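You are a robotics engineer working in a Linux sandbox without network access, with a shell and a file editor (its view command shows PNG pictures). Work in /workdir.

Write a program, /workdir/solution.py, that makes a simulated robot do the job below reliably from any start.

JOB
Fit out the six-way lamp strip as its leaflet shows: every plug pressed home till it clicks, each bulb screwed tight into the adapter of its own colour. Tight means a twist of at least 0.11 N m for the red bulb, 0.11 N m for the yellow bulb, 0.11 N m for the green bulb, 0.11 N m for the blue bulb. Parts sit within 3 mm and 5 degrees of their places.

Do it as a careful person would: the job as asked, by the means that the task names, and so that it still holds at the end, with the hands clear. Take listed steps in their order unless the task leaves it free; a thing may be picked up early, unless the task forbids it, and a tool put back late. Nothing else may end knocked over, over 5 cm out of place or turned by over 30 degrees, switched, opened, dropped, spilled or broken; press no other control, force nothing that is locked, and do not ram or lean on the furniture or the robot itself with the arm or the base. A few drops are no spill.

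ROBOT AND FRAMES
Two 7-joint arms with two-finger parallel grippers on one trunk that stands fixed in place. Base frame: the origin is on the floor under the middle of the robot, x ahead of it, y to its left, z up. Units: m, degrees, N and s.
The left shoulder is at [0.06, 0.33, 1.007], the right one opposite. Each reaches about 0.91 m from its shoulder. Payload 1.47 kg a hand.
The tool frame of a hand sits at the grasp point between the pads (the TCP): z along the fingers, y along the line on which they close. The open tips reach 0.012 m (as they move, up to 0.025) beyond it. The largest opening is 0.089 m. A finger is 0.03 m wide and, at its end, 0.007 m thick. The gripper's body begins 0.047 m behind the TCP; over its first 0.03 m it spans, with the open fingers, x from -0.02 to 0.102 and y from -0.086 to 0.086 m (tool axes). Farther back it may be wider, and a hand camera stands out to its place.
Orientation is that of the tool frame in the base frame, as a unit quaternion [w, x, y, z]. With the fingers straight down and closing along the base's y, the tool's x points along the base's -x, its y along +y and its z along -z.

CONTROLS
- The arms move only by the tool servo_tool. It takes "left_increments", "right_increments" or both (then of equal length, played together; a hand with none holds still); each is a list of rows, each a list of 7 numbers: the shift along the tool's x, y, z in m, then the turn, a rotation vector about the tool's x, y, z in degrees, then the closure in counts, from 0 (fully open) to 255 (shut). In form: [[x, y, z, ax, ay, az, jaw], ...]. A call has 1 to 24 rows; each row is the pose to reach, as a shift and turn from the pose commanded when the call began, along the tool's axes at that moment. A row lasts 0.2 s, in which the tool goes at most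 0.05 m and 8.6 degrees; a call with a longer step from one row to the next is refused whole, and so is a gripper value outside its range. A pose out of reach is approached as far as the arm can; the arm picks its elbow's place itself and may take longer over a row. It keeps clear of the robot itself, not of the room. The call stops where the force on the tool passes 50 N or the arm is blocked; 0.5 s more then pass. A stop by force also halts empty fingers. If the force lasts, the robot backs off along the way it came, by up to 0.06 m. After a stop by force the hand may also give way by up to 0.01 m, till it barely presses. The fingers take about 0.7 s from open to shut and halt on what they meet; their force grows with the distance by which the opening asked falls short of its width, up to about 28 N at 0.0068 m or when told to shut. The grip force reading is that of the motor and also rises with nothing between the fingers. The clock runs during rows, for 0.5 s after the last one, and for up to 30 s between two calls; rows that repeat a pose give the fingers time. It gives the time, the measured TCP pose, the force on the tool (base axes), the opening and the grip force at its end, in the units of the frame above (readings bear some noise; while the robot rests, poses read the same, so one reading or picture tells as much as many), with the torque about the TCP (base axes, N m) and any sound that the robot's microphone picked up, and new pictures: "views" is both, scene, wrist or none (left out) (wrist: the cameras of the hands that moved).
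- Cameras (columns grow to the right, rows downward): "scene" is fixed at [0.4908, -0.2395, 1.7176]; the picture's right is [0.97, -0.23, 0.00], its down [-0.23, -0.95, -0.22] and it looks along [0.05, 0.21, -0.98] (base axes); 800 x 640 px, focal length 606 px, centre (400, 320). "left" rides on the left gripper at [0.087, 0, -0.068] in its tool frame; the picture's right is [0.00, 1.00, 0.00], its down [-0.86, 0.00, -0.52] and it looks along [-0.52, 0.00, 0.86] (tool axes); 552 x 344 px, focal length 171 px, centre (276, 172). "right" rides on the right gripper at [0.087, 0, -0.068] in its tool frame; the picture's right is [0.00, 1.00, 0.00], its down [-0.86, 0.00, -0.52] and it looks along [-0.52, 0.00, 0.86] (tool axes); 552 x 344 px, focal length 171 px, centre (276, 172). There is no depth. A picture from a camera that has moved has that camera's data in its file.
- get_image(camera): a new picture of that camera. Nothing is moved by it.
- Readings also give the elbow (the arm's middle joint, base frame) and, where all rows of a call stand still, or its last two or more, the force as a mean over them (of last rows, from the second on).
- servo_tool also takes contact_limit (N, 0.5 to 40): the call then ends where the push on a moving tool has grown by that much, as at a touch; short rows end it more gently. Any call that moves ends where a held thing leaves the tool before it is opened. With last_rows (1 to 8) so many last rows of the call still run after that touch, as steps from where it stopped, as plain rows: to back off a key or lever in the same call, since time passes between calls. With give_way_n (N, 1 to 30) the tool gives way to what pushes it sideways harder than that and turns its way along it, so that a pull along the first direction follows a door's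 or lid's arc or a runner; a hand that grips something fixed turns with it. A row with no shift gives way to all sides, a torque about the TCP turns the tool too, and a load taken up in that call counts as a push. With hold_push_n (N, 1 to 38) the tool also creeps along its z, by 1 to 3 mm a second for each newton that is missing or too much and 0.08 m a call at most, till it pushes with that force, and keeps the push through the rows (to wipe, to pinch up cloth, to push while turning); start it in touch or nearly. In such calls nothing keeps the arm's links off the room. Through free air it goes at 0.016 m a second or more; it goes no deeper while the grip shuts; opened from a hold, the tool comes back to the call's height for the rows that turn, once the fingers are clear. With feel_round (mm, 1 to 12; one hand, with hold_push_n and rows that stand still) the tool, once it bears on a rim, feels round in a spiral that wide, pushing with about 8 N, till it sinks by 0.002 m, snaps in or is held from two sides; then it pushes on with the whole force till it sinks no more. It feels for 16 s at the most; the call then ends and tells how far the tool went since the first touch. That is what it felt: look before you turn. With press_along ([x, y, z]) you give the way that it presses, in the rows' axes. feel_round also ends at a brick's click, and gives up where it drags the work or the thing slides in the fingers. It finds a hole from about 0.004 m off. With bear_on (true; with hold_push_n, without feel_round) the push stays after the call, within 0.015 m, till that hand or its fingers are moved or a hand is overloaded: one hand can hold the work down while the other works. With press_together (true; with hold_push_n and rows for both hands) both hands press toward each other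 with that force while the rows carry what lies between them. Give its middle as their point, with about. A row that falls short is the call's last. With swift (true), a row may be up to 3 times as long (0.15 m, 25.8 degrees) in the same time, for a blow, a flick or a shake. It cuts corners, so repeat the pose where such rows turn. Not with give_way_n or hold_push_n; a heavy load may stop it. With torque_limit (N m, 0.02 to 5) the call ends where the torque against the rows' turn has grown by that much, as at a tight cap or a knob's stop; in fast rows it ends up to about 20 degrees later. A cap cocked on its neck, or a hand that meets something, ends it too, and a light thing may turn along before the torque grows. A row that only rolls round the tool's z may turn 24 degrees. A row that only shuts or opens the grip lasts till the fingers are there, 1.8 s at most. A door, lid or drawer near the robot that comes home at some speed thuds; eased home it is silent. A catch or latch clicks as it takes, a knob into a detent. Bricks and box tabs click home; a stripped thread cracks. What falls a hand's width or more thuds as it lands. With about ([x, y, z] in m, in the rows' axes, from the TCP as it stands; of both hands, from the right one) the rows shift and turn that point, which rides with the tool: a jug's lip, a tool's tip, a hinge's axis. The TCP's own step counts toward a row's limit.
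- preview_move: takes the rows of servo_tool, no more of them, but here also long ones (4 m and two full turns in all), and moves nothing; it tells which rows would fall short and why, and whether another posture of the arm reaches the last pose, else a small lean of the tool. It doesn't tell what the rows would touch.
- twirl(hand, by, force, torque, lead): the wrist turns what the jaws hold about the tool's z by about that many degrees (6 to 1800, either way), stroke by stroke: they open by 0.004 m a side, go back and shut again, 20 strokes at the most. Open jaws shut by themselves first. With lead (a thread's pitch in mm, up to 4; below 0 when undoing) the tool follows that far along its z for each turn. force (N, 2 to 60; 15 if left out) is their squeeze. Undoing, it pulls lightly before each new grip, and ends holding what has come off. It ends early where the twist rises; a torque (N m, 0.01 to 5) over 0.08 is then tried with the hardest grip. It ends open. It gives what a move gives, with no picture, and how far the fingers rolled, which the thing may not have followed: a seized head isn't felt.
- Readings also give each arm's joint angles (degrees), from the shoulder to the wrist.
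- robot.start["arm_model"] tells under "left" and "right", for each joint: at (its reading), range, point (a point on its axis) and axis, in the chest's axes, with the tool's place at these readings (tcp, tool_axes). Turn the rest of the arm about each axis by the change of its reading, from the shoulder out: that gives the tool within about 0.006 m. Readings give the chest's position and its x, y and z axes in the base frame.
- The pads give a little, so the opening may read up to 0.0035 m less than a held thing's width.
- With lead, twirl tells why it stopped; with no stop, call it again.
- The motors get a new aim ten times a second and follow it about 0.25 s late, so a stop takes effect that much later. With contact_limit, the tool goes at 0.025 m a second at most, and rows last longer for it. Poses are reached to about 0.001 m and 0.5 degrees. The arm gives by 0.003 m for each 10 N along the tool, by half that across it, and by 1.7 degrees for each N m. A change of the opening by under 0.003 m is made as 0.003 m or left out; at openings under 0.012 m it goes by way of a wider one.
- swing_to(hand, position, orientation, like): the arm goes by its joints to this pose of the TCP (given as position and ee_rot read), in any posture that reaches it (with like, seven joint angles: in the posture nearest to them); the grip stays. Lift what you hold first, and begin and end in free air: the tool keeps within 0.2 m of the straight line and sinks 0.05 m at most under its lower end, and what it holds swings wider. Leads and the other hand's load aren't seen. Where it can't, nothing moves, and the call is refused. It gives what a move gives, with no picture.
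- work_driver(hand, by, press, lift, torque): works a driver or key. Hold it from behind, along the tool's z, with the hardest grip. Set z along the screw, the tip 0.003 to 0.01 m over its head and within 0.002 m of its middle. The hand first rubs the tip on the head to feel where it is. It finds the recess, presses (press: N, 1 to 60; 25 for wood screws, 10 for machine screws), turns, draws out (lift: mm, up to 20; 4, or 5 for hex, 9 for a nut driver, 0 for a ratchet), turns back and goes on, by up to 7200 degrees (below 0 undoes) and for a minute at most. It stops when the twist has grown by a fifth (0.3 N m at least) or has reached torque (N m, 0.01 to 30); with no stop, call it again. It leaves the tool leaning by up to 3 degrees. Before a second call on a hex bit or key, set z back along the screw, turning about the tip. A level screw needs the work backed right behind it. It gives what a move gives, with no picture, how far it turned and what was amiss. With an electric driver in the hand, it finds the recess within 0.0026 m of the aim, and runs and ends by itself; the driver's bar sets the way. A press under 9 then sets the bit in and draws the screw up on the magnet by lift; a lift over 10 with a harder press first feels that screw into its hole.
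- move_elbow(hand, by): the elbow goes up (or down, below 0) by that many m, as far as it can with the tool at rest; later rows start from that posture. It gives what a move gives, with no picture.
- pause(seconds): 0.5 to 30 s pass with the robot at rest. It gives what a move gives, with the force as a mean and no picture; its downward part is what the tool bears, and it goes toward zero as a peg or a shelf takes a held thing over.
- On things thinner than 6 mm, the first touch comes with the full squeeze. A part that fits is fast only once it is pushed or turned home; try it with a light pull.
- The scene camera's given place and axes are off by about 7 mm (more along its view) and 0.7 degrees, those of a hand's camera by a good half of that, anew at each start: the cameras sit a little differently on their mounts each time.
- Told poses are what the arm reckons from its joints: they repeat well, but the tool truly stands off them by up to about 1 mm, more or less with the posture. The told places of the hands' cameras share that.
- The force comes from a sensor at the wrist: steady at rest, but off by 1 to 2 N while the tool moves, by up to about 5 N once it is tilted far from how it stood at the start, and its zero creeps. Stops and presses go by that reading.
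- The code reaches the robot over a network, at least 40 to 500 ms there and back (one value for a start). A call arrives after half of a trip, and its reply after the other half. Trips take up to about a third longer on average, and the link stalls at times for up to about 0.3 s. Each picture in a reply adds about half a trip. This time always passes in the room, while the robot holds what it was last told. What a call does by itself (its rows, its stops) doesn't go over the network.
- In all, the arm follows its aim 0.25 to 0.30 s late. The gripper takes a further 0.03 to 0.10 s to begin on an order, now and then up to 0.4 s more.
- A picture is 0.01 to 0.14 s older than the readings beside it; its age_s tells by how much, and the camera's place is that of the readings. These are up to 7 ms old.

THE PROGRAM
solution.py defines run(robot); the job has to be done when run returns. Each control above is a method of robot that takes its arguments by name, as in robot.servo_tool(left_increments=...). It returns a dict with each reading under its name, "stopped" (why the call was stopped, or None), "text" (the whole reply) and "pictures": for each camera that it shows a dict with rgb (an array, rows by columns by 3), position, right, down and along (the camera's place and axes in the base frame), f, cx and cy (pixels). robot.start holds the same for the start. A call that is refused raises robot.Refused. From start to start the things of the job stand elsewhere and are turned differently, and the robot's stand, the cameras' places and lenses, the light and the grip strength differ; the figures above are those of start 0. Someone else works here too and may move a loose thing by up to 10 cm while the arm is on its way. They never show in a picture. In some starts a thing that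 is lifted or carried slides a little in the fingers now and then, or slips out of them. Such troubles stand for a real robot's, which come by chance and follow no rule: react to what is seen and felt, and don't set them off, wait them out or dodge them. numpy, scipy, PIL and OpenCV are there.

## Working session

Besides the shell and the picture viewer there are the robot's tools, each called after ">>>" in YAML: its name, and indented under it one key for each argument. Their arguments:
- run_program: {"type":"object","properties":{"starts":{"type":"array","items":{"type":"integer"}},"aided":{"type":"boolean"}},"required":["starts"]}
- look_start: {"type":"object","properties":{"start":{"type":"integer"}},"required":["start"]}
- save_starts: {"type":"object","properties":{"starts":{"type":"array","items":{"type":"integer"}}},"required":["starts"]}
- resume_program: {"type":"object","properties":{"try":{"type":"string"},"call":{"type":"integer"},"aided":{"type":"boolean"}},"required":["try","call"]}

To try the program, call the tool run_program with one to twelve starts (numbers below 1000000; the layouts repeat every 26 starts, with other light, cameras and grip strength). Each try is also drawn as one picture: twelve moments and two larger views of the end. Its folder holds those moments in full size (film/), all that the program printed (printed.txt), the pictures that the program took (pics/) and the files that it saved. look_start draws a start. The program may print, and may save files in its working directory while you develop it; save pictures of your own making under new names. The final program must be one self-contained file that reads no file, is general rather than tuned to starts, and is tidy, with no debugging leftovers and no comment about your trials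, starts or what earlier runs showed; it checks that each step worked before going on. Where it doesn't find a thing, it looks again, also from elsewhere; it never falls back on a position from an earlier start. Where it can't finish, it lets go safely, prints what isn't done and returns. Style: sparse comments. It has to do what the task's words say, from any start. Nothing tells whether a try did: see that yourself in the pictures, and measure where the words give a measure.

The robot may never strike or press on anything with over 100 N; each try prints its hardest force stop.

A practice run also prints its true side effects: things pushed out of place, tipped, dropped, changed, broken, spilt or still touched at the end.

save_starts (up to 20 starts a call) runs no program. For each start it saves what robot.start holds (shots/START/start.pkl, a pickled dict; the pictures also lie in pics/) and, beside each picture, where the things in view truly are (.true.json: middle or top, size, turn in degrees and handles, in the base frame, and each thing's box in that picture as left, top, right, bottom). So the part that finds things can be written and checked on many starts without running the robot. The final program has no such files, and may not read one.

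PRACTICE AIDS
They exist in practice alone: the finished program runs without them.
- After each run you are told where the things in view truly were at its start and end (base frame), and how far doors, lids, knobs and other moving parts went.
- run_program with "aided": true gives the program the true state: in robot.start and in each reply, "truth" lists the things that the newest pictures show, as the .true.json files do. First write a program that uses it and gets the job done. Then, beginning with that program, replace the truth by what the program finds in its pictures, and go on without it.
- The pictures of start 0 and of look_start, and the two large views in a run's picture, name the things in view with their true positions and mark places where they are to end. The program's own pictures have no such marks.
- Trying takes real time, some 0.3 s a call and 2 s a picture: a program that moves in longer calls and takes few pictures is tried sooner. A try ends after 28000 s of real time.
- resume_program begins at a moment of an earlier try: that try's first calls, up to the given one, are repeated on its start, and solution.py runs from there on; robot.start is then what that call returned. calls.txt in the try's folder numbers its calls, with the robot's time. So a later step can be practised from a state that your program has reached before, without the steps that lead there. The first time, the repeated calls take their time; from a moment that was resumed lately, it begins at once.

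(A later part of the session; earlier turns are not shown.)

```bash
cd /workdir && for d in runs/027*; do echo "== $d"; grep -v "^ *[0-9]* *t=" $d/log.txt | head -40 | cut -c1-200; done | head -150
```

```text
== runs/027_start10
     1 0.9 l servo 1 [ 382.    85.9 1087.7] g 88.8 F [0.2, 0.0, 0.4] T [0.01, 0.02, 0.0] 
     2 2.3 r servo 4 [ 528.  -356.1 1086.8] g 88.8 F [-0.1, -0.2, -0.3] T [0.02, -0.01, 0.0] 
     3 4.8 l swing 0 [ 179.1  548.1 1094.6] g 88.8 F [0.6, 0.5, 0.2] T [-0.06, 0.09, 0.0] [ -35  -38  -18  125   -8  101 -116]
     4 6.2 l swing 0 [  71.   660.6 1097.1] g 88.8 F [0.1, -0.2, -0.3] T [0.04, 0.01, 0.0] [ -63  -30  -18  122   -9   87 -110]
     5 9.5 r swing 0 [  72.1 -659.4 1096.7] g 88.8 F [-0.1, 0.3, -0.3] T [-0.04, -0.02, -0.01] [  15  -75  -42  116  -50  122 -122]
     7 14.6 r swing 0 [ 482.8 -402.9  963.8] g 88.8 F [-0.1, -0.1, -0.3] T [0.0, 0.0, 0.0] [   8    8  -14  106   -6   85 -122]
     8 16.6 r swing 0 [ 652.4 -201.   896.2] g 88.8 F [-0.3, 0.0, 0.3] T [-0.03, -0.05, -0.01] [   2   32    6   86   15   65 -120]
     10 18.1 r swing 0 [534.2 -40.8 896.4] g 88.8 F [0.0, 0.1, 0.4] T [-0.02, -0.02, 0.0] [  23   24    3   98   15   64 -132]
11 18 gauge right [ 505.6 -102.7  754.1] -44.99 [  0.  180.1  25. ] [-2.9  2.   1.1  1.6 -1.7  1.5] [312, 151, 249] 0.7s
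11 18   found night light [548.1 -11.1 753.9] tilt 90 ERR [ 0.1 -0.1  0.9] tilt 90 yaw -143.0 pins -142/0
11 18   found night light [ 522.9 -288.9  753.9] tilt 90 ERR [-0.1 -0.9 -0.1] tilt 92 yaw -72.0 pins -73/-0
11 18   found red adapter [441.3  89.1 750.1] tilt 89 ERR [-0.7  0.1  0.1] tilt 89 yaw -129.0 pins 51/-0
11 18   found yellow adapter [ 717.2 -155.4  749.9] tilt 90 ERR [ 1.2  0.6 -0.1] tilt 90 yaw 130.0 pins -50/0
11 18   found green adapter [ 443.7 -171.1  750.6] tilt 90 ERR [-0.3 -0.1 -0.4] tilt 90 yaw 30.0 pins 28/-0
11 18   found blue adapter [ 674.2 -346.9  749.8] tilt 90 ERR [ 1.2 -0.9 -0.2] tilt 90 yaw -49.0 pins -138/-0
11 18   found red bulb [ 704.3 -260.   749.3] tilt 78 ERR [ 0.3 -1.   0.3] tilt 78 yaw 129.0 pins 40/-0
11 18   found yellow bulb [295.7 -38.3 746.7] tilt 78 ERR [-0.3 -0.3 -2.3] tilt 78 yaw -34.0 pins -80/0
11 18   found green bulb [ 388.5 -114.   749.2] tilt 78 ERR [-0.5 -0.   0.2] tilt 78 yaw -12.0 pins -136/0
11 18   found blue bulb [ 668.6 -116.5  751.6] tilt 78 ERR [-0.4 -0.5  1.6] tilt 75 yaw -123.0 pins 151/0
11 18   15.0s
11 18 == checkpoint
== runs/027_start11
     1 1.2 l servo 2 [ 426.7  178.9 1087.2] g 88.7 F [0.3, 0.0, -0.1] T [0.0, 0.04, 0.0] 
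     2 3.0 r servo 5 [ 552.9 -299.6 1087.6] g 88.7 F [0.0, 0.2, 0.0] T [-0.02, 0.0, 0.0] 
     3 6.1 l swing 0 [ 134.   609.3 1095.4] g 88.7 F [0.0, 0.0, -0.2] T [0.0, 0.0, 0.0] [ -47  -34  -20  123   -9   94 -116]
     4 7.5 l swing 0 [  71.3  660.2 1097.1] g 88.7 F [-0.2, -0.1, -0.4] T [0.02, -0.04, 0.0] [ -63  -30  -19  122   -9   87 -110]
     5 10.6 r swing 0 [  71.5 -659.9 1097. ] g 88.7 F [0.1, 0.2, 0.0] T [-0.02, -0.01, 0.0] [  17  -76  -42  116  -51  123 -121]
     7 15.1 r swing 0 [ 504.1 -327.9  972.9] g 88.7 F [0.1, 0.4, -0.5] T [-0.06, 0.04, 0.0] [  16   10  -14  103   -3   86 -115]
     8 16.6 r swing 0 [ 642.1 -116.4  920.2] g 88.7 F [0.2, -0.3, 0.0] T [0.04, 0.01, 0.0] [  10   32    6   82   15   67 -112]
     10 19.5 r swing 0 [525.4  42.  921.5] g 88.7 F [0.3, 0.1, -0.2] T [0.0, 0.04, 0.01] [  29   29    5   86   14   69 -123]
11 20 gauge right [505.  -31.1 753.3] -45.0 [  0.1 180.1  25. ] [ 1.6 -3.1  1.3  0.1  1.8 -1. ] [305, 168, 260] 0.6s
11 20   found night light [397.3 180.9 752.9] tilt 90 ERR [-0.7  0.9 -0.1] tilt 90 yaw -97.0 pins -96/-0
11 20   found night light [340.8 -26.9 753.4] tilt 90 ERR [-0.2  0.1 -0.6] tilt 90 yaw 149.0 pins 148/0
11 20   found red adapter [354.6  62.2 774.9] tilt 1 ERR [-1.4  0.2 -2.1] tilt 0 yaw -45.0 pins -45/-1
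11 20   found yellow adapter [601.7  32.6 752.3] tilt 91 ERR [-0.3  0.6 -1.7] tilt 96 yaw -113.0 pins -66/0
11 20   found green adapter [ 423.3 -109.7  750.2] tilt 90 ERR [-1.7  0.3  0.2] tilt 90 yaw 174.0 pins 84/-0
11 20   found blue adapter [749.4 -96.8 752.5] tilt 91 ERR [ 0.4  0.2 -3.5] tilt 98 yaw -161.0 pins -74/-0
11 20   found red bulb [662.3 -52.9 748.7] tilt 77 ERR [-0.7  1.1 -0.3] tilt 78 yaw -119.0 pins -121/0
11 20   found yellow bulb [493.1 132.2 746.5] tilt 78 ERR [ 0.1  1.2 -2.5] tilt 79 yaw 96.0 pins 89/0
11 20   found green bulb [ 537.2 -213.6  748.7] tilt 78 ERR [-0.8  0.4 -0.3] tilt 78 yaw -117.0 pins -163/0
11 20   found blue bulb [ 593.8 -269.9  748.2] tilt 78 ERR [-0.2  0.1 -0.8] tilt 78 yaw -143.0 pins 40/0
11 20   15.1s
11 20 == checkpoint
== runs/027_start12
     1 0.8 l servo 1 [ 383.    82.7 1086.8] g 88.8 F [0.1, 0.0, -0.1] T [-0.01, 0.02, -0.01] 
     2 1.6 r servo 1 [ 408.7 -217.1 1087.1] g 88.8 F [-0.1, -0.2, -0.1] T [0.03, -0.01, 0.0] 
     3 4.0 l swing 0 [ 179.2  547.1 1094.3] g 88.8 F [0.5, 0.1, 0.2] T [-0.01, 0.08, -0.01] [ -35  -38  -18  126   -8  101 -117]
     4 5.4 l swing 0 [  70.9  660.  1097. ] g 88.8 F [0.4, -0.1, -0.3] T [0.03, 0.05, 0.0] [ -63  -30  -18  122   -9   87 -110]
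     5 7.8 r swing 0 [  70.6 -660.1 1097.1] g 88.8 F [0.2, -0.2, -0.2] T [0.03, 0.02, 0.01] [ 16 -76 -42 116 -51 123 -62]
     7 11.5 r swing 0 [ 429.7 -302.9  971.1] g 88.8 F [-0.3, 0.0, -0.2] T [0.01, -0.04, 0.03] [ 26 -17  -9 135 -26  69  11]
     8 13.0 r swing 0 [543.1 -55.1 908.6] g 88.8 F [-0.2, -0.5, 0.1] T [0.09, -0.02, 0.04] [ 32   9   0 122 -19  31  47]
     10 14.5 r swing 0 [403.7  82.9 910.1] g 88.8 F [0.0, -0.2, 0.1] T [0.05, 0.04, 0.03] [ 54   8   0 122 -24  37  73]
11 14 gauge right [504.5 -31.8 753. ] -45.1 [  0.  180.1  25. ] [ 4.8 -0.5  6.2  3.   2.7 -4.8] [308, 262, 168] 0.6s
11 14   found night light [ 703.9 -208.1  752.5] tilt 90 ERR [-1.1 -0.1 -1.5] tilt 90 yaw -94.0 pins -94/0
11 14   found night light [310.8  15.3 752.7] tilt 90 ERR [-1.2  0.3 -0.3] tilt 90 yaw 20.0 pins -70/0
11 14   found red adapter [518.2  96.8 749. ] tilt 89 ERR [ 0.2 -0.2 -1. ] tilt 90 yaw -62.0 pins -152/-0
11 14   found yellow adapter [ 461.7 -113.7  749.8] tilt 90 ERR [-0.3  0.3 -0.2] tilt 90 yaw 47.0 pins -132/-0
11 14   found green adapter [ 657.5 -290.5  747.6] tilt 90 ERR [-0.5 -2.5 -2.4] tilt 90 yaw -74.0 pins -164/-0
11 14   found blue adapter [ 525.9 -192.7  748.4] tilt 89 ERR [-2.1  0.3 -2.6] tilt 90 yaw -158.0 pins 21/0
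11 14   found red bulb [727.3 -80.8 747.3] tilt 78 ERR [ 0.3 -0.8 -4.7] tilt 89 yaw 102.0 pins 8/0
11 14   found yellow bulb [472.2  57.7 768. ] tilt 0 ERR [-0.8  0.7 -4. ] tilt 0 yaw -45.0 pins -45/-0
11 14   found green bulb [373.7 -52.7 749.3] tilt 78 ERR [-2.3 -0.7 -2.7] tilt 89 yaw 121.0 pins -42/-0
11 14   found blue bulb [591.1  35.6 748.2] tilt 78 ERR [-0.9 -0.4 -0.8] tilt 78 yaw -16.0 pins -106/0
11 14   15.7s
11 14 == checkpoint
== runs/027_start13
     1 1.0 l servo 1 [ 372.2  122.7 1086.7] g 88.7 F [0.1, -0.2, -0.1] T [0.02, 0.01, 0.01] 
     2 2.7 r servo 4 [ 432.7 -162.3 1087.1] g 88.7 F [-0.1, -0.2, -0.6] T [0.04, -0.02, 0.0] 
     3 5.7 l swing 0 [ 123.2  609.8 1095.4] g 88.7 F [0.2, -0.3, 0.3] T [0.05, 0.03, 0.01] [ -49  -35  -19  124   -9   94 -114]
     4 7.1 l swing 0 [  71.4  659.9 1096.3] g 88.7 F [0.3, 0.0, -0.3] T [0.01, 0.05, 0.01] [ -63  -30  -18  122   -9   87 -110]
     5 10.4 r swing 0 [ 127.1 -615.2 1095.6] g 88.7 F [-0.1, -0.4, -0.3] T [0.04, -0.02, 0.01] [ -50  -34  -20  124   -8   93 -115]
     6 12.0 r swing 0 [  71.2 -660.2 1096.6] g 88.7 F [0.2, -0.4, -0.3] T [0.06, 0.03, -0.01] [ -68  -30  -15  122   -7   87 -113]
     8 16.9 l swing 0 [411.1 320.1 938.8] g 88.7 F [0.0, -0.7, -0.2] T [0.11, 0.0, -0.04] [ -15   -8   12  128    9   76 -135]
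     9 18.4 l swing 0 [485.4 172.4 886.3] g 88.7 F [0.2, 0.1, 0.3] T [-0.03, 0.01, 0.0] [   1    8   14  121   13   60 -143]
     11 20.9 l swing 0 [604.5  55.7 883.2] g 88.7 F [0.0, -0.3, 0.2] T [0.06, 0.0, 0.01] [  10   31   13   92   13   57 -106]
12 21 gauge left [470.8   3.8 754.5] -45.04 [ -0.1 179.9  25. ] [-3.4  2.1  2.7 -0.4  5.8 -5.5] [323, 246, 231] 0.7s
12 21   found night light [344.4 208.  754.8] tilt 90 ERR [ 0.4 -0.   1.8] tilt 90 yaw -31.0 pins -31/-0
12 21   found night light [325.2  -7.7 754.4] tilt 90 ERR [1.2 0.3 0.4] tilt 90 yaw -148.0 pins -149/-0
12 21   found red adapter [282.5 157.3 749.4] tilt 90 ERR [ 0.5  2.3 -1.6] tilt 90 yaw 143.0 pins -36/-0
12 21   found yellow adapter [285.1  44.3 750.8] tilt 90 ERR [1.1 0.3 0.8] tilt 90 yaw 3.0 pins -87/-0
12 21   found green adapter [ 641.4 -177.9  751.7] tilt 91 ERR [-0.6  0.1  1.7] tilt 90 yaw -141.0 pins 128/-0
12 21   found blue adapter [ 464.2 -129.8  750.8] tilt 90 ERR [ 0.2 -0.8  0.8] tilt 90 yaw -61.0 pins -152/-0
12 21   found red bulb [619.7  26.4 749. ] tilt 78 ERR [ 1.7 -0.6 -3. ] tilt 90 yaw -163.0 pins 16/-0
12 21   found yellow bulb [510.   91.7 749.9] tilt 78 ERR [ 0.  -0.3  0.9] tilt 78 yaw 142.0 pins 52/-0
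12 21   found green bulb [ 538.  -246.5  747.1] tilt 78 ERR [-0.  -0.5  0.1] tilt 72 yaw -90.0 pins 146/0
12 21   found blue bulb [ 684.3 -100.4  749.5] tilt 78 ERR [0.3 0.6 0.5] tilt 78 yaw -72.0 pins 153/-0
12 21   13.7s
12 21 == checkpoint
== runs/027_start14
     1 1.4 l servo 1 [ 373.9  118.1 1093.8] g 88.9 F [0.0, 0.0, 0.1] T [0.0, 0.01, 0.0] 
     2 3.1 r servo 6 [ 494.  -174.2 1087.3] g 88.9 F [-0.1, 0.0, 0.1] T [0.0, -0.02, 0.0] 
     3 6.1 l swing 0 [ 124.6  610.  1096.4] g 88.9 F [0.2, -0.1, 0.0] T [0.02, 0.03, 0.01] [ -49  -35  -19  124   -9   94 -114]
     4 7.1 l swing 0 [  71.   659.9 1097.6] g 88.9 F [-0.1, -0.1, 0.2] T [0.02, 0.0, 0.0] [ -63  -30  -18  122   -9   87 -111]
     5 11.0 r swing 0 [ 132.7 -618.8 1095.6] g 88.9 F [-0.1, 0.1, 0.4] T [-0.01, 0.0, 0.0] [ -48  -32  -21  122   -7   94 -117]
     6 12.1 r swing 0 [  71.1 -659.9 1097. ] g 88.9 F [0.0, 0.0, 0.1] T [0.02, 0.01, -0.01] [ -68  -30  -15  122   -7   87 -112]
     8 15.7 r swing 0 [ 531.8 -276.   945.9] g 88.9 F [0.0, 0.3, 0.5] T [-0.06, -0.03, 0.01] [  -9   12   11  105    8   76 -111]
     9 16.9 r swing 0 [ 625.6 -119.3  902.3] g 88.9 F [-0.1, 0.1, 1.1] T [-0.07, -0.03, -0.01] [   3   30   15   90   12   62 -111]
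     11 18.2 r swing 0 [509.   39.3 903.5] g 88.9 F [0.4, -0.4, 0.3] T [0.02, 0.04, -0.01] [  20   28   17   92    9   64 -120]
12 18 gauge right [505.2 -32.3 753. ] -44.97 [  0.1 180.2  25. ] [ 1.8  2.8 -0.5  3.6 -2.9 -1.4] [298, 143, 190] 0.7s
12 18   found night light [523.4  99.1 754.2] tilt 90 ERR [-0.6 -0.9  1.2] tilt 90 yaw 50.0 pins -40/-0
12 18   found night light [340.3 -33.6 753.2] tilt 90 ERR [-0.7 -0.6 -0.8] tilt 90 yaw -126.0 pins 54/-0
12 18   found red adapter [300.4  40.8 750. ] tilt 90 ERR [-1.6 -0.2  0. ] tilt 90 yaw 139.0 pins 49/-0
12 18   found yellow adapter [696.8 -94.9 748.8] tilt 90 ERR [-1.2  0.1 -1.2] tilt 90 yaw -126.0 pins 55/-0
12 18   found green adapter [ 700.9 -182.4  749. ] tilt 90 ERR [ 0.9 -0.4 -1. ] tilt 90 yaw 21.0 pins -69/-0
12 18   found blue adapter [590.5 -63.4 774.7] tilt 0 ERR [ 0.5 -0.4 -2.3] tilt 0 yaw -97.0 pins -45/0
12 18   found red bulb [422.  -92.7 749. ] tilt 78 ERR [ 0.  -0.7  0. ] tilt 78 yaw 137.0 pins 2/-0
12 18   found yellow bulb [594.2  33.6 748.1] tilt 78 ERR [-0.8 -0.4 -0.9] tilt 78 yaw -38.0 pins -164/-0
12 18   found green bulb [458.7 146.2 746.6] tilt 78 ERR [-0.3  0.2 -2.4] tilt 78 yaw -134.0 pins -146/-0
12 18   found blue bulb [ 628.3 -239.9  748.6] tilt 78 ERR [ 0.3 -0.9 -0.4] tilt 78 yaw -165.0 pins 105/-0
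12 18   14.8s
12 18 == checkpoint
== runs/027_start15
     1 1.5 l servo 4 [ 440.5  141.1 1086.5] g 88.9 F [0.0, 0.0, 0.0] T [-0.01, 0.0, 0.0] 
     2 3.1 r servo 4 [ 412.1 -210.3 1087. ] g 88.9 F [0.3, 0.2, -0.2] T [-0.04, 0.04, -0.01] 
     3 6.0 l swing 0 [ 128.9  613.6 1095.5] g 88.9 F [0.3, -0.2, 0.0] T [0.03, 0.04, -0.01] [ -49  -34  -20  123   -9   94 -114]
     4 7.2 l swing 0 [  71.5  659.9 1097.2] g 88.9 F [0.0, -0.1, 0.1] T [0.02, 0.0, -0.01] [ -63  -30  -18  122   -9   87 -110]
     5 9.5 r swing 0 [  71.2 -659.9 1096.5] g 88.9 F [0.5, -0.2, 0.1] T [0.02, 0.08, 0.0] [  18  -77  -41  115  -52  125 -120]
     7 14.0 r swing 0 [ 491.1 -336.7  955.1] g 88.9 F [0.1, 0.4, 0.6] T [-0.06, -0.02, 0.02] [  10    3  -12  113    2   76 -123]
     8 16.1 r swing 0 [ 581.8 -206.7  915.4] g 88.9 F [0.5, -0.2, -0.1] T [0.02, 0.08, 0.03] [   4   17    3  105   18   62 -123]
     10 17.9 r swing 0 [583.  -10.5 913.9] g 88.9 F [1.0, -0.6, 0.1] T [0.07, 0.13, 0.04] [  17   28   10   91   15   59 -102]
11 18 gauge right [484.8 -30.1 753.5] -89.98 [ -0.  180.1  25.1] [ 2.   1.   2.9  4.2 -0.7 -3.5] [324, 208, 274] 0.7s
11 18   found night light [ 600.3 -225.2  752.6] tilt 90 ERR [ 0.3 -0.2 -0.4] tilt 90 yaw 176.0 pins 176/0
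11 18   found night light [576.6 187.3 753.2] tilt 90 ERR [-0.4  0.3 -0.8] tilt 90 yaw -170.0 pins 10/0
11 18   found red adapter [415.  209.9 749.7] tilt 90 ERR [-0.   0.9 -0.3] tilt 90 yaw 171.0 pins 81/-0
11 18   found yellow adapter [590.2  67.1 748. ] tilt 90 ERR [ 0.2  0.1 -2. ] tilt 90 yaw 159.0 pins 160/-0
11 18   found green adapter [585.1 -96.5 748.6] tilt 90 ERR [ 0.1  0.5 -1.4] tilt 89 yaw 161.0 pins -18/0
11 18   found blue adapter [ 423.4 -260.3  749.8] tilt 90 ERR [ 0.4 -0.3 -0.2] tilt 90 yaw -16.0 pins -106/-0
11 18   found red bulb [378.3 -63.3 748.8] tilt 78 ERR [-0.7 -0.3 -0.2] tilt 78 yaw 61.0 pins -73/-0
11 18   found yellow bulb [393.8  41.7 749.3] tilt 78 ERR [-0.2 -0.3  0.3] tilt 78 yaw 26.0 pins -20/0
11 18   found green bulb [387.6 128.6 747.3] tilt 78 ERR [-0.4 -0.4 -1.7] tilt 78 yaw 107.0 pins -28/0
11 18   found blue bulb [ 518.6 -274.8  749. ] tilt 78 ERR [-0.4 -0.8  0. ] tilt 78 yaw 131.0 pins 41/-0
11 18   13.8s
11 18 == checkpoint
== runs/027_start16
     1 1.5 l servo 4 [ 501.8  -22.  1086.9] g 88.9 F [0.1, -0.1, -0.2] T [0.01, 0.0, 0.0] 
     2 2.4 r servo 1 [ 405.4 -425.1 1087.8] g 88.9 F [0.0, -0.1, 0.1] T [0.02, 0.01, 0.0] 
     3 5.3 l swing 0 [ 236.9  509.4 1094. ] g 88.9 F [0.0, 0.1, 0.2] T [0.0, -0.01, -0.01] [ -35  -27   -6  120   -4  106 -119]
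     4 6.8 l swing 0 [  72.5  659.3 1096.7] g 88.9 F [0.1, 0.0, -0.5] T [0.02, -0.01, 0.0] [ -63  -30  -18  122   -9   87 -110]
     5 9.1 r swing 0 [  72.9 -659.7 1097.7] g 88.9 F [0.2, -0.3, -0.2] T [0.05, 0.03, 0.01] [-95 -28   6 122   3  86 117]
     7 13.6 r swing 0 [ 445.6 -498.4  901. ] g 88.9 F [0.3, 0.0, -0.2] T [0.0, 0.05, -0.01] [-34   1  17 127 -16  60 142]
     9 15.6 r swing 0 [ 421.2 -281.1  901.1] g 88.9 F [0.4, -0.1, -0.1] T [0.02, 0.06, -0.02] [  7 -10   7 138 -14  60 143]
10 16 gauge right [ 335.2 -430.4  754.1] -90.02 [  0.  180.1  25. ] [ 0.3  0.6 -5.  -3.2  5.3  0.2] [313, 229, 212] 0.6s
10 16   found night light [ 447.1 -245.2  754. ] tilt 90 ERR [ 0.1 -0.2  1. ] tilt 90 yaw 16.0 pins -74/-0
10 16   found night light MISSING
10 16   found red adapter [ 225.8 -294.5  750.7] tilt 90 ERR [-0.2  0.5  0.7] tilt 90 yaw 82.0 pins -8/-0
10 16   found yellow adapter [ 425.  -391.8  750.3] tilt 90 ERR [-0.  -0.8  0.3] tilt 89 yaw -179.0 pins -180/0
10 16   found green adapter [ 240.1 -619.7  749.8] tilt 90 ERR [ 1.1  0.3 -0.2] tilt 90 yaw 55.0 pins -37/-0
10 16   found blue adapter [ 345.4 -687.4  751.2] tilt 90 ERR [-0.6 -1.4  1.2] tilt 90 yaw -168.0 pins 103/-0
10 16   found red bulb [ 231.3 -429.1  749.9] tilt 78 ERR [ 0.3 -1.1  0.9] tilt 78 yaw 79.0 pins -56/-0
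```

```bash
cd /workdir && for d in runs/027*; do echo "== $d $(grep -c found $d/log.txt) $(grep gauge $d/log.txt | cut -d' ' -f3- | cut -c1-130)"; grep MISSING $d/log.txt; python3 - $d/log.txt <<'E'
import re,sys,numpy as np
for l in open(sys.argv[1]):
    m=re.search(r'found (.*?) \[.*tilt (\d+) ERR \[(.*?)\] tilt (\d+)',l)
    if m:
        e=np.array(m.group(3).split(),float)
        if np.abs(e).max()>4 or abs(int(m.group(2))-int(m.group(4)))>15: print('   ',l.strip())
E
done
```

```text
== runs/027_start10 10 gauge right [ 505.6 -102.7  754.1] -44.99 [  0.  180.1  25. ] [-2.9  2.   1.1  1.6 -1.7  1.5] [312, 151, 249] 0.7s
== runs/027_start11 10 gauge right [505.  -31.1 753.3] -45.0 [  0.1 180.1  25. ] [ 1.6 -3.1  1.3  0.1  1.8 -1. ] [305, 168, 260] 0.6s
== runs/027_start12 10 gauge right [504.5 -31.8 753. ] -45.1 [  0.  180.1  25. ] [ 4.8 -0.5  6.2  3.   2.7 -4.8] [308, 262, 168] 0.6s
    11 14   found red bulb [727.3 -80.8 747.3] tilt 78 ERR [ 0.3 -0.8 -4.7] tilt 89 yaw 102.0 pins 8/0
== runs/027_start13 10 gauge left [470.8   3.8 754.5] -45.04 [ -0.1 179.9  25. ] [-3.4  2.1  2.7 -0.4  5.8 -5.5] [323, 246, 231] 0.7s
== runs/027_start14 10 gauge right [505.2 -32.3 753. ] -44.97 [  0.1 180.2  25. ] [ 1.8  2.8 -0.5  3.6 -2.9 -1.4] [298, 143, 190] 0.7s
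== runs/027_start15 10 gauge right [484.8 -30.1 753.5] -89.98 [ -0.  180.1  25.1] [ 2.   1.   2.9  4.2 -0.7 -3.5] [324, 208, 274] 0.7s
== runs/027_start16 10 gauge right [ 335.2 -430.4  754.1] -90.02 [  0.  180.1  25. ] [ 0.3  0.6 -5.  -3.2  5.3  0.2] [313, 229, 212] 0.6s
10 16   found night light MISSING
== runs/027_start17 10 gauge right [505.3 -32.1 754.1] -45.0 [ -0.1 180.   25. ] [ 4.5 -1.7  6.4 -2.1  2.8 -0.7] [316, 145, 268] 0.7s
== runs/027_start18 10 gauge left [506.3  38.  753.6] -44.91 [  0.  180.2  25.1] [-2.1 -3.7  3.3  4.4 -2.2  0.6] [329, 254, 247] 0.7s
11 15   found blue adapter MISSING
== runs/027_start7 10 gauge right [506.5 -32.  753.9] -45.24 [  0.  180.3  25. ] [ 1.6  4.4  0.5 -3.7 -0.8 -5.1] [303, 144, 228] 0.7s
== runs/027_start8 10 gauge left [471.2   3.5 753.9] -44.81 [ -0.1 180.1  25. ] [-1.6 -2.2  1.4 -1.9 -1.6  0.4] [310, 224, 233] 0.7s
== runs/027_start9 10 gauge left [435.3  19.9 754.2] -90.04 [ -0.1 180.   25. ] [-1.5 -0.5 -1.7 -3.9 -0.6  6.1] [321, 261, 254] 0.7s
    10 17   found red adapter [330.2 185.2 751. ] tilt 90 ERR [ 14.2 -35.8   1. ] tilt 90 yaw 112.0 pins -158/-0
    10 17   found yellow adapter [579.8 153.3 762.1] tilt 104 ERR [37.8 -0.7 10.1] tilt 76 yaw -91.0 pins -91/-0
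    10 17   found green bulb [341.6 158.5 781.2] tilt 78 ERR [-12.4   9.5  13.2] tilt 0 yaw 173.0 pins 53/1
```

```bash
cd /workdir && cat src/a_geom.py src/b_solids.py
```

```text
"""Fit out the six-way lamp strip: night lights, adapters, then the bulbs, in the leaflet's order."""
from contextlib import suppress
from functools import lru_cache
from itertools import product

import cv2
import numpy as np
from scipy.ndimage import map_coordinates
from scipy.spatial.transform import Rotation

MM = 1e-3
EX, EY, EZ = np.eye(3)

# The kit's measures. Rack and strip frames: origin mid top face, x along, y toward the leaflet.
RACK_HALF, RACK_HEIGHT = np.array([204, 67.5]) * MM, 25 * MM
HOLES = np.array([[x, y, 0] for y in (-40, 40) for x in (-86, 86)]) * MM
SLOTS = np.array([[x, y, 0] for y in (-40, 40) for x in (-172, 0, 172)]) * MM
HOLE_RADIUS, SLOT_HALF = 13.55 * MM, np.array([12, 2.6]) * MM
STRIP_HALF, STRIP_HEIGHT = np.array([196, 27]) * MM, 50 * MM
SOCKETS = np.array([[64 * (i - 2.5), 0, 0] for i in range(6)]) * MM
SOCKET_RADIUS, SOCKET_DEPTH, SOCKET_TURN = 19.2 * MM, 17 * MM, 45.0
PIN_SPREAD, PIN_LENGTH, PIN_HOLE_RADIUS = 9.5 * MM, 19 * MM, 2.45 * MM
HOLE_DEPTH, THREAD_DEPTH, THREAD_LEAD, THREAD_TURN = 23 * MM, 13.7 * MM, 3.6 * MM, 720
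FULL_GAP = 88.8 * MM


def unit(v):
    v = np.asarray(v, float)
    return v / np.maximum(np.linalg.norm(v, axis=-1, keepdims=True), 1e-12)


def dot(a, b):
    return (a * b).sum(-1)


def grid(*ticks):
    return np.stack(np.meshgrid(*ticks), -1).reshape(-1, len(ticks))


def turn(axis, degrees):
    return Rotation.from_rotvec(np.radians(degrees) * unit(axis)).as_matrix()


def spin(vector):
    return Rotation.from_rotvec(vector).as_matrix()


def heading(degrees):
    a = np.radians(degrees)
    return np.stack([np.cos(a), np.sin(a), 0 * a], -1)


def bearing(v):
    return np.degrees(np.arctan2(v[1], v[0]))


def wrap(degrees, period=360):
    return (degrees + period / 2) % period - period / 2


def angle_between(a, b):
    return np.degrees(np.arccos(np.clip(dot(unit(a), unit(b)), -1, 1)))


class Pose:
    def __init__(self, p, R=np.eye(3)):
        self.p, self.R = np.array(p, float), np.array(R, float)

    def __matmul__(self, other):
        return Pose(self.at(other.p), self.R @ other.R)

    def at(self, points):
        return np.asarray(points) @ self.R.T + self.p

    def local(self, points):
        return (np.asarray(points) - self.p) @ self.R

    def inverse(self):
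        return Pose(-self.p @ self.R, self.R.T)

    def shifted(self, by):
        return Pose(self.p + by, self.R)

    def nudged(self, x):
        return self @ Pose(x[:3], spin(x[3:6]))

    def as_nudge(self):
        return np.r_[self.p, Rotation.from_matrix(self.R).as_rotvec()]

    @property
    def z(self):
        return self.R[:, 2]


def level(x, y, z, yaw):
    return Pose([x, y, z], turn(EZ, yaw))


def about(centre, axis, degrees):
    R = turn(axis, degrees)
    return Pose(centre - R @ centre, R)


def along(p, axis, side=EX):
    """The pose at p whose z is the axis and whose x is nearest to side."""
    z = unit(axis)
    if abs(unit(side) @ z) > 0.99:
        side = np.cross(z, EY if abs(z[1]) < 0.7 else EX)
    x = unit(side - (side @ z) * z)
    return Pose(p, np.c_[x, np.cross(z, x), z])
# ---------------------------------------------------------------- solids

class Box:
    def __init__(self, frame, low, high):
        low, high = np.minimum(low, high), np.maximum(low, high)
        self.pose, self.half = frame @ Pose((low + high) / 2), (high - low) / 2
        self.centre, self.size = self.pose.p, np.linalg.norm(self.half)
        self.extent = np.abs(self.pose.R) @ self.half

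    def distance(self, points):
        d = np.abs(self.pose.local(points)) - self.half
        return np.linalg.norm(np.maximum(d, 0), axis=-1) + np.minimum(d.max(-1), 0)

    def skin(self, step):
        points = grid(*(np.linspace(-1, 1, int(np.ceil(2 * h / step)) + 1) for h in self.half))
        return self.pose.at(points[np.abs(points).max(1) == 1] * self.half)


def arc(h, half_height, radius, first, last, steps, paint):
    return [(h + half_height * np.sin(a), radius * np.cos(a), paint)
            for a in np.radians(np.linspace(first, last, steps))]


class Shape:
    """A turned body. Its profile lists (height, radius, paint of the face that follows), in mm."""

    def __init__(self, profile, waist, holds, radius, pins):
        self.corners = np.array([c[:2] for c in profile]) * MM
        self.paints = [c[2] for c in profile[:-1]]
        self.holds, self.radius, self.pins = np.array(holds) * MM, radius * MM, pins
        self.grip, self.waist = self.holds[0], np.array(waist) * MM
        self.top = self.corners[:, 0].max()
        self.foot = -PIN_LENGTH if pins else 0.0
        rings = []
        for i, (a, b) in enumerate(zip(self.corners, self.corners[1:])):
            dh, dr = unit(b - a)
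            for t in np.linspace(0, 1, 1 + int(np.ceil(np.linalg.norm(b - a) / (3 * MM)))):
                rings.append([*(a + t * (b - a)), -dr, dh, i])
        h, r, nh, nr, face = np.array(rings).T
        self.face = face.astype(int)
        self.ring_paint = np.array(self.paints)[self.face]
        self.out = heading(np.arange(48) * 7.5)
        self.points = r[:, None, None] * self.out + h[:, None, None] * EZ
        self.normals = nr[:, None, None] * self.out + nh[:, None, None] * EZ
        self.table = self._distance_table()

    def _distance_table(self):
        h, r = np.mgrid[-60:140:0.5, 0:80:0.5] * MM
        spot = np.stack([h, r], -1)
        pieces = list(zip(self.corners, self.corners[1:]))
        table, crossings = np.full(h.shape, np.inf), np.zeros(h.shape, int)
        for a, b in pieces:
            t = np.clip((spot - a) @ (b - a) / ((b - a) @ (b - a)), 0, 1)
            table = np.minimum(table, np.linalg.norm(spot - a - t[..., None] * (b - a), axis=-1))
            if a[0] != b[0]:
                wall = a[1] + (h - a[0]) * (b[1] - a[1]) / (b[0] - a[0])
                crossings += ((a[0] > h) != (b[0] > h)) & (wall > r)
        return np.where(crossings % 2, -table, table)

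    def distance(self, points):
        h, r = points[..., 2] / MM, np.hypot(points[..., 0], points[..., 1]) / MM
        i, j = np.clip(h, -60, 139), np.minimum(r, 79)
        return self.table[np.rint(2 * i + 120).astype(int), np.rint(2 * j).astype(int)] + np.hypot(h - i, r - j) * MM

    def outline(self, eye):
        """Edges seen from eye (own frame): points, normals of their planes of sight, paints within."""
        P, N, paint = self.points, self.normals, np.repeat(self.ring_paint[:, None], 48, 1)
        facing = dot(N, unit(eye - P))
        found = []
        for shift in ((0, -1), (-1, 0)):
            P2, N2, facing2, paint2 = (np.roll(a, shift, (0, 1)) for a in (P, N, facing, paint))
            rim = (facing * facing2 < 0) & (np.hypot(P[..., 0], P[..., 1]) > 3 * MM)
            if shift[0]:
                joint = (np.diff(self.face, append=self.face[-1]) > 0)[:, None]
                rim &= joint
                seam = joint & (paint != paint2) & (facing > 0.1) & (facing2 > 0.1)
                seam &= (paint == "colour") | (paint2 == "colour")
                tangent = np.broadcast_to(np.cross(EZ, self.out), P.shape)[seam]
                away = np.where(paint[seam] == "colour", 1, -1)[:, None]
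                found.append((P[seam], away * unit(np.cross(eye - P[seam], tangent)),
                              np.full(seam.sum(), "colour")))
            t = (facing[rim] / (facing[rim] - facing2[rim]))[:, None]
            found.append((P[rim] + t * (P2[rim] - P[rim]), unit(N[rim] + t * (N2[rim] - N[rim])),
                          np.where(facing[rim] > 0, paint[rim], paint2[rim])))
        points, normals, paints = (np.concatenate(a) for a in zip(*found))
        keep = np.unique(np.rint(points / (2.5 * MM)), axis=0, return_index=True)[1]
        return points[keep], normals[keep], paints[keep]


SHAPES = {
    "night light": Shape([(0, 0, "pale"), (0, 18, "pale"), (19, 18, "pale"), (19, 23.1, "pale")]
                         + [(h, r, "colour") for h, r in ((39, 23.1), (43, 22.5), (46.2, 21), (48.9, 18.5),
                                                          (51.1, 15.2), (52.7, 11), (53.7, 6.1), (54, 0))],
                         waist=(20, 40), holds=(30, 35), radius=23.5, pins=True),
    "adapter": Shape([(0, 0, "dark"), (0, 18, "dark"), (20, 18, "colour"), (20, 20.5, "colour"),
                      (62, 20.5, "colour"), (62, 14.5, "bore"), (40, 14.5, "bore"), (40, 0, "bore")],
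                     waist=(20, 62), holds=(42, 50), radius=20.5, pins=True),
    "bulb": Shape([(0, 0, "bore"), (0, 6, "bore"), (4.8, 12.3, "pale"), (23, 12.8, "colour"), (36.5, 15.2, "colour")]
                  + arc(53.5, 22.2, 22.2, -42, 90, 13, "colour"), waist=(52, 55), holds=(53.5,), radius=22.5, pins=False),
}


class Part:
    """A part of the kit. Its pose has z from foot to top and, for a plug, x from pin to pin."""

    def __init__(self, kind, colour, pose=None):
        self.kind, self.colour, self.shape, self.pose = kind, colour, SHAPES[kind], pose
        self.name = kind if kind == "night light" else f"{colour} {kind}"
        self.size, self.extent = 0.06, np.full(3, 0.052)
        self.score, self.tries, self.pins_known = 0.0, 0, True

    def moved(self, pose):
        return Part(self.kind, self.colour, pose)

    @property
    def centre(self):
        return self.pose.at(self.shape.grip * EZ)

    @property
    def tip(self):
        return self.pose.at(self.shape.foot * EZ)

    @property
    def upright(self):
        return self.pose.z[2] > 0.9

    def mouth(self, turned=0):
        """Where a bulb stands in this adapter once its thread has been turned that far."""
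        return self.pose @ Pose((self.shape.top - THREAD_DEPTH - THREAD_LEAD * turned / 360) * EZ)

    def distance(self, points):
        return self.shape.distance(self.pose.local(points))

    def pin_boxes(self):
        return [Box(self.pose, np.array([-0.0105, -0.0105, -PIN_LENGTH]), np.array([0.0105, 0.0105, 0]))] * self.shape.pins


def tip_reach(gap):
    return 0.012 - 0.042 + np.sqrt(0.055 ** 2 - (0.0355 - (0.0888 - gap) / 2) ** 2)


def gripper_boxes(tool, gap, with_camera=True):
    g, tip = gap / 2 / MM, tip_reach(gap) / MM
    spans = [((-26, -54, -90), (26, 54, -45)), ((-36, -52, -155), (36, 52, -90)),
             ((-59, -26, -121), (-33, 26, -81)), ((-38, -57, -186), (38, 38, -155))]
    spans += [((36, -6, -130), (72, 6, -92)), ((70, -15, -100), (105, 15, -48))] * with_camera
    fingers = [((-15.5, g, tip - 45), (15.5, g + 8, tip)), ((-9, g + 8, tip - 45), (9, g + 15.5, tip - 12)),
               ((-11, g, tip - 58), (11, g + 21, tip - 38)), ((-11, g - 8, tip - 68), (11, g + 35, tip - 52)),
               ((-7, 40, -80), (7, 60 + 0.6 * g, tip - 64))]
    spans += [(np.multiply(a, [1, s, 1]), np.multiply(b, [1, s, 1])) for s in (-1, 1) for a, b in fingers]
    return [Box(tool, np.multiply(a, MM), np.multiply(b, MM)) for a, b in spans]


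def clearance(points, padding, solids, most):
    """For each row of padded points, the distance to the nearest solid, up to most."""
    flat = points.reshape(-1, 3)
    x, y, z = np.ascontiguousarray(flat.T)
    reach = most + np.max(padding)
    distance, low, high = np.full(len(flat), reach), flat.min(0), flat.max(0)
    for solid in solids:
        a, b = solid.centre - solid.extent - reach, solid.centre + solid.extent + reach
        if (a < high).all() and (b > low).all():
            near = np.flatnonzero((z < b[2]) & (x > a[0]) & (x < b[0]) & (y > a[1]) & (y < b[1]))
            distance[near] = np.minimum(distance[near], solid.distance(flat[near]))
    return np.minimum((distance.reshape(points.shape[:-1]) - padding).min(-1), most)


def shortfall(room, wanted):
    return np.maximum(1 - room / wanted, 0) ** 2


class Body:
    """Points on a gripper, and on what it holds, in the tool frame."""

    def __init__(self, gap, load=None, fine=False):
        boxes = gripper_boxes(Pose(np.zeros(3)), gap)
        tips = [box.centre[2] > -0.025 for box in boxes]
        skins = [box.skin(0.007 if tip and fine else 0.02) for box, tip in zip(boxes, tips)]
        pads = [0 if tip else 3 * MM for tip in tips]
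        if load:
            skins += [load.pose.at(load.shape.points[::2, ::6].reshape(-1, 3)), *(p.skin(0.02) for p in load.pin_boxes())]
        self.points = np.concatenate(skins)
        self.padding = np.concatenate([np.full(len(s), pad) for s, pad in zip(skins, pads + [0, 0])])

    def room(self, p, R, solids, most):
        return clearance(self.points @ np.transpose(R, (0, 2, 1)) + np.asarray(p)[:, None], self.padding, solids, most)


@lru_cache
def gripper(gap, fine=True):
    return Body(gap, fine=fine)


class Bench:
    """The fixed things, placed by the rack and the strip."""

    def __init__(self, rack, strip):
        self.rack, self.strip = rack, strip

    @property
    def table(self):
        return self.rack.p[2] - RACK_HEIGHT

    def fixtures(self):
        rack, strip = RACK_HALF, STRIP_HALF
        return [Box(self.rack, np.r_[-rack, -RACK_HEIGHT], np.r_[rack, 0]),
                Box(self.strip, np.r_[-strip, -STRIP_HEIGHT], np.r_[strip, 0])]

    def surroundings(self):
        """Table, the strip's board, the leaflets, the wall and the next kit, each with room to spare."""
        table = self.rack @ Pose(-RACK_HEIGHT * EZ)
        spans = [((-700, -500, -300), (900, 600, 0)), ((-226, 134, 0), (226, 226, 6.5)), ((-900, 410, 0), (900, 700, 900)),
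                 ((297, -18, 0), (363, 192, 26)), ((317, 2, 0), (343, 87, 139)), ((300, 115, 0), (360, 175, 94)),
                 ((398, -75, 0), (900, 230, 60))]
        leaning = table @ Pose([0, 0.222, 0], turn(EX, -24))
        return ([Box(table, np.multiply(a, MM), np.multiply(b, MM)) for a, b in spans]
                + [Box(leaning, np.array([-0.25, 0, 0]), np.array([0.9, 0.15, 0.3]))])

    def edges(self):
        """Rims of holes and sockets: points, tangents, the way from dark to bright, and on which fixture."""
        rims = []
        pins = [s + k * PIN_SPREAD * heading(SOCKET_TURN) - SOCKET_DEPTH * EZ for s in SOCKETS for k in (-1, 1)]
        for frame, which, centres, radius, count in ((self.rack, 0, HOLES, HOLE_RADIUS, 20),
                                                     (self.strip, 1, SOCKETS, SOCKET_RADIUS, 24),
                                                     (self.strip, 1, pins, PIN_HOLE_RADIUS, 6)):
            out = heading(np.arange(count) * 360 / count)
            rims += [(frame.at(c + radius * out), out @ frame.R.T, np.full(count, which)) for c in centres]
        out = np.array([EX, -EX] + 3 * [EY] + 3 * [-EY])
        spots = out * np.r_[SLOT_HALF, 0] + np.outer([0, 0, -8, 0, 8, -8, 0, 8], EX) * MM
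        rims += [(self.rack.at(c + spots), out @ self.rack.R.T, np.zeros(8, int)) for c in SLOTS]
        points, out, which = (np.concatenate(a) for a in zip(*rims))
        return points, np.cross(EZ, out), out, which
```

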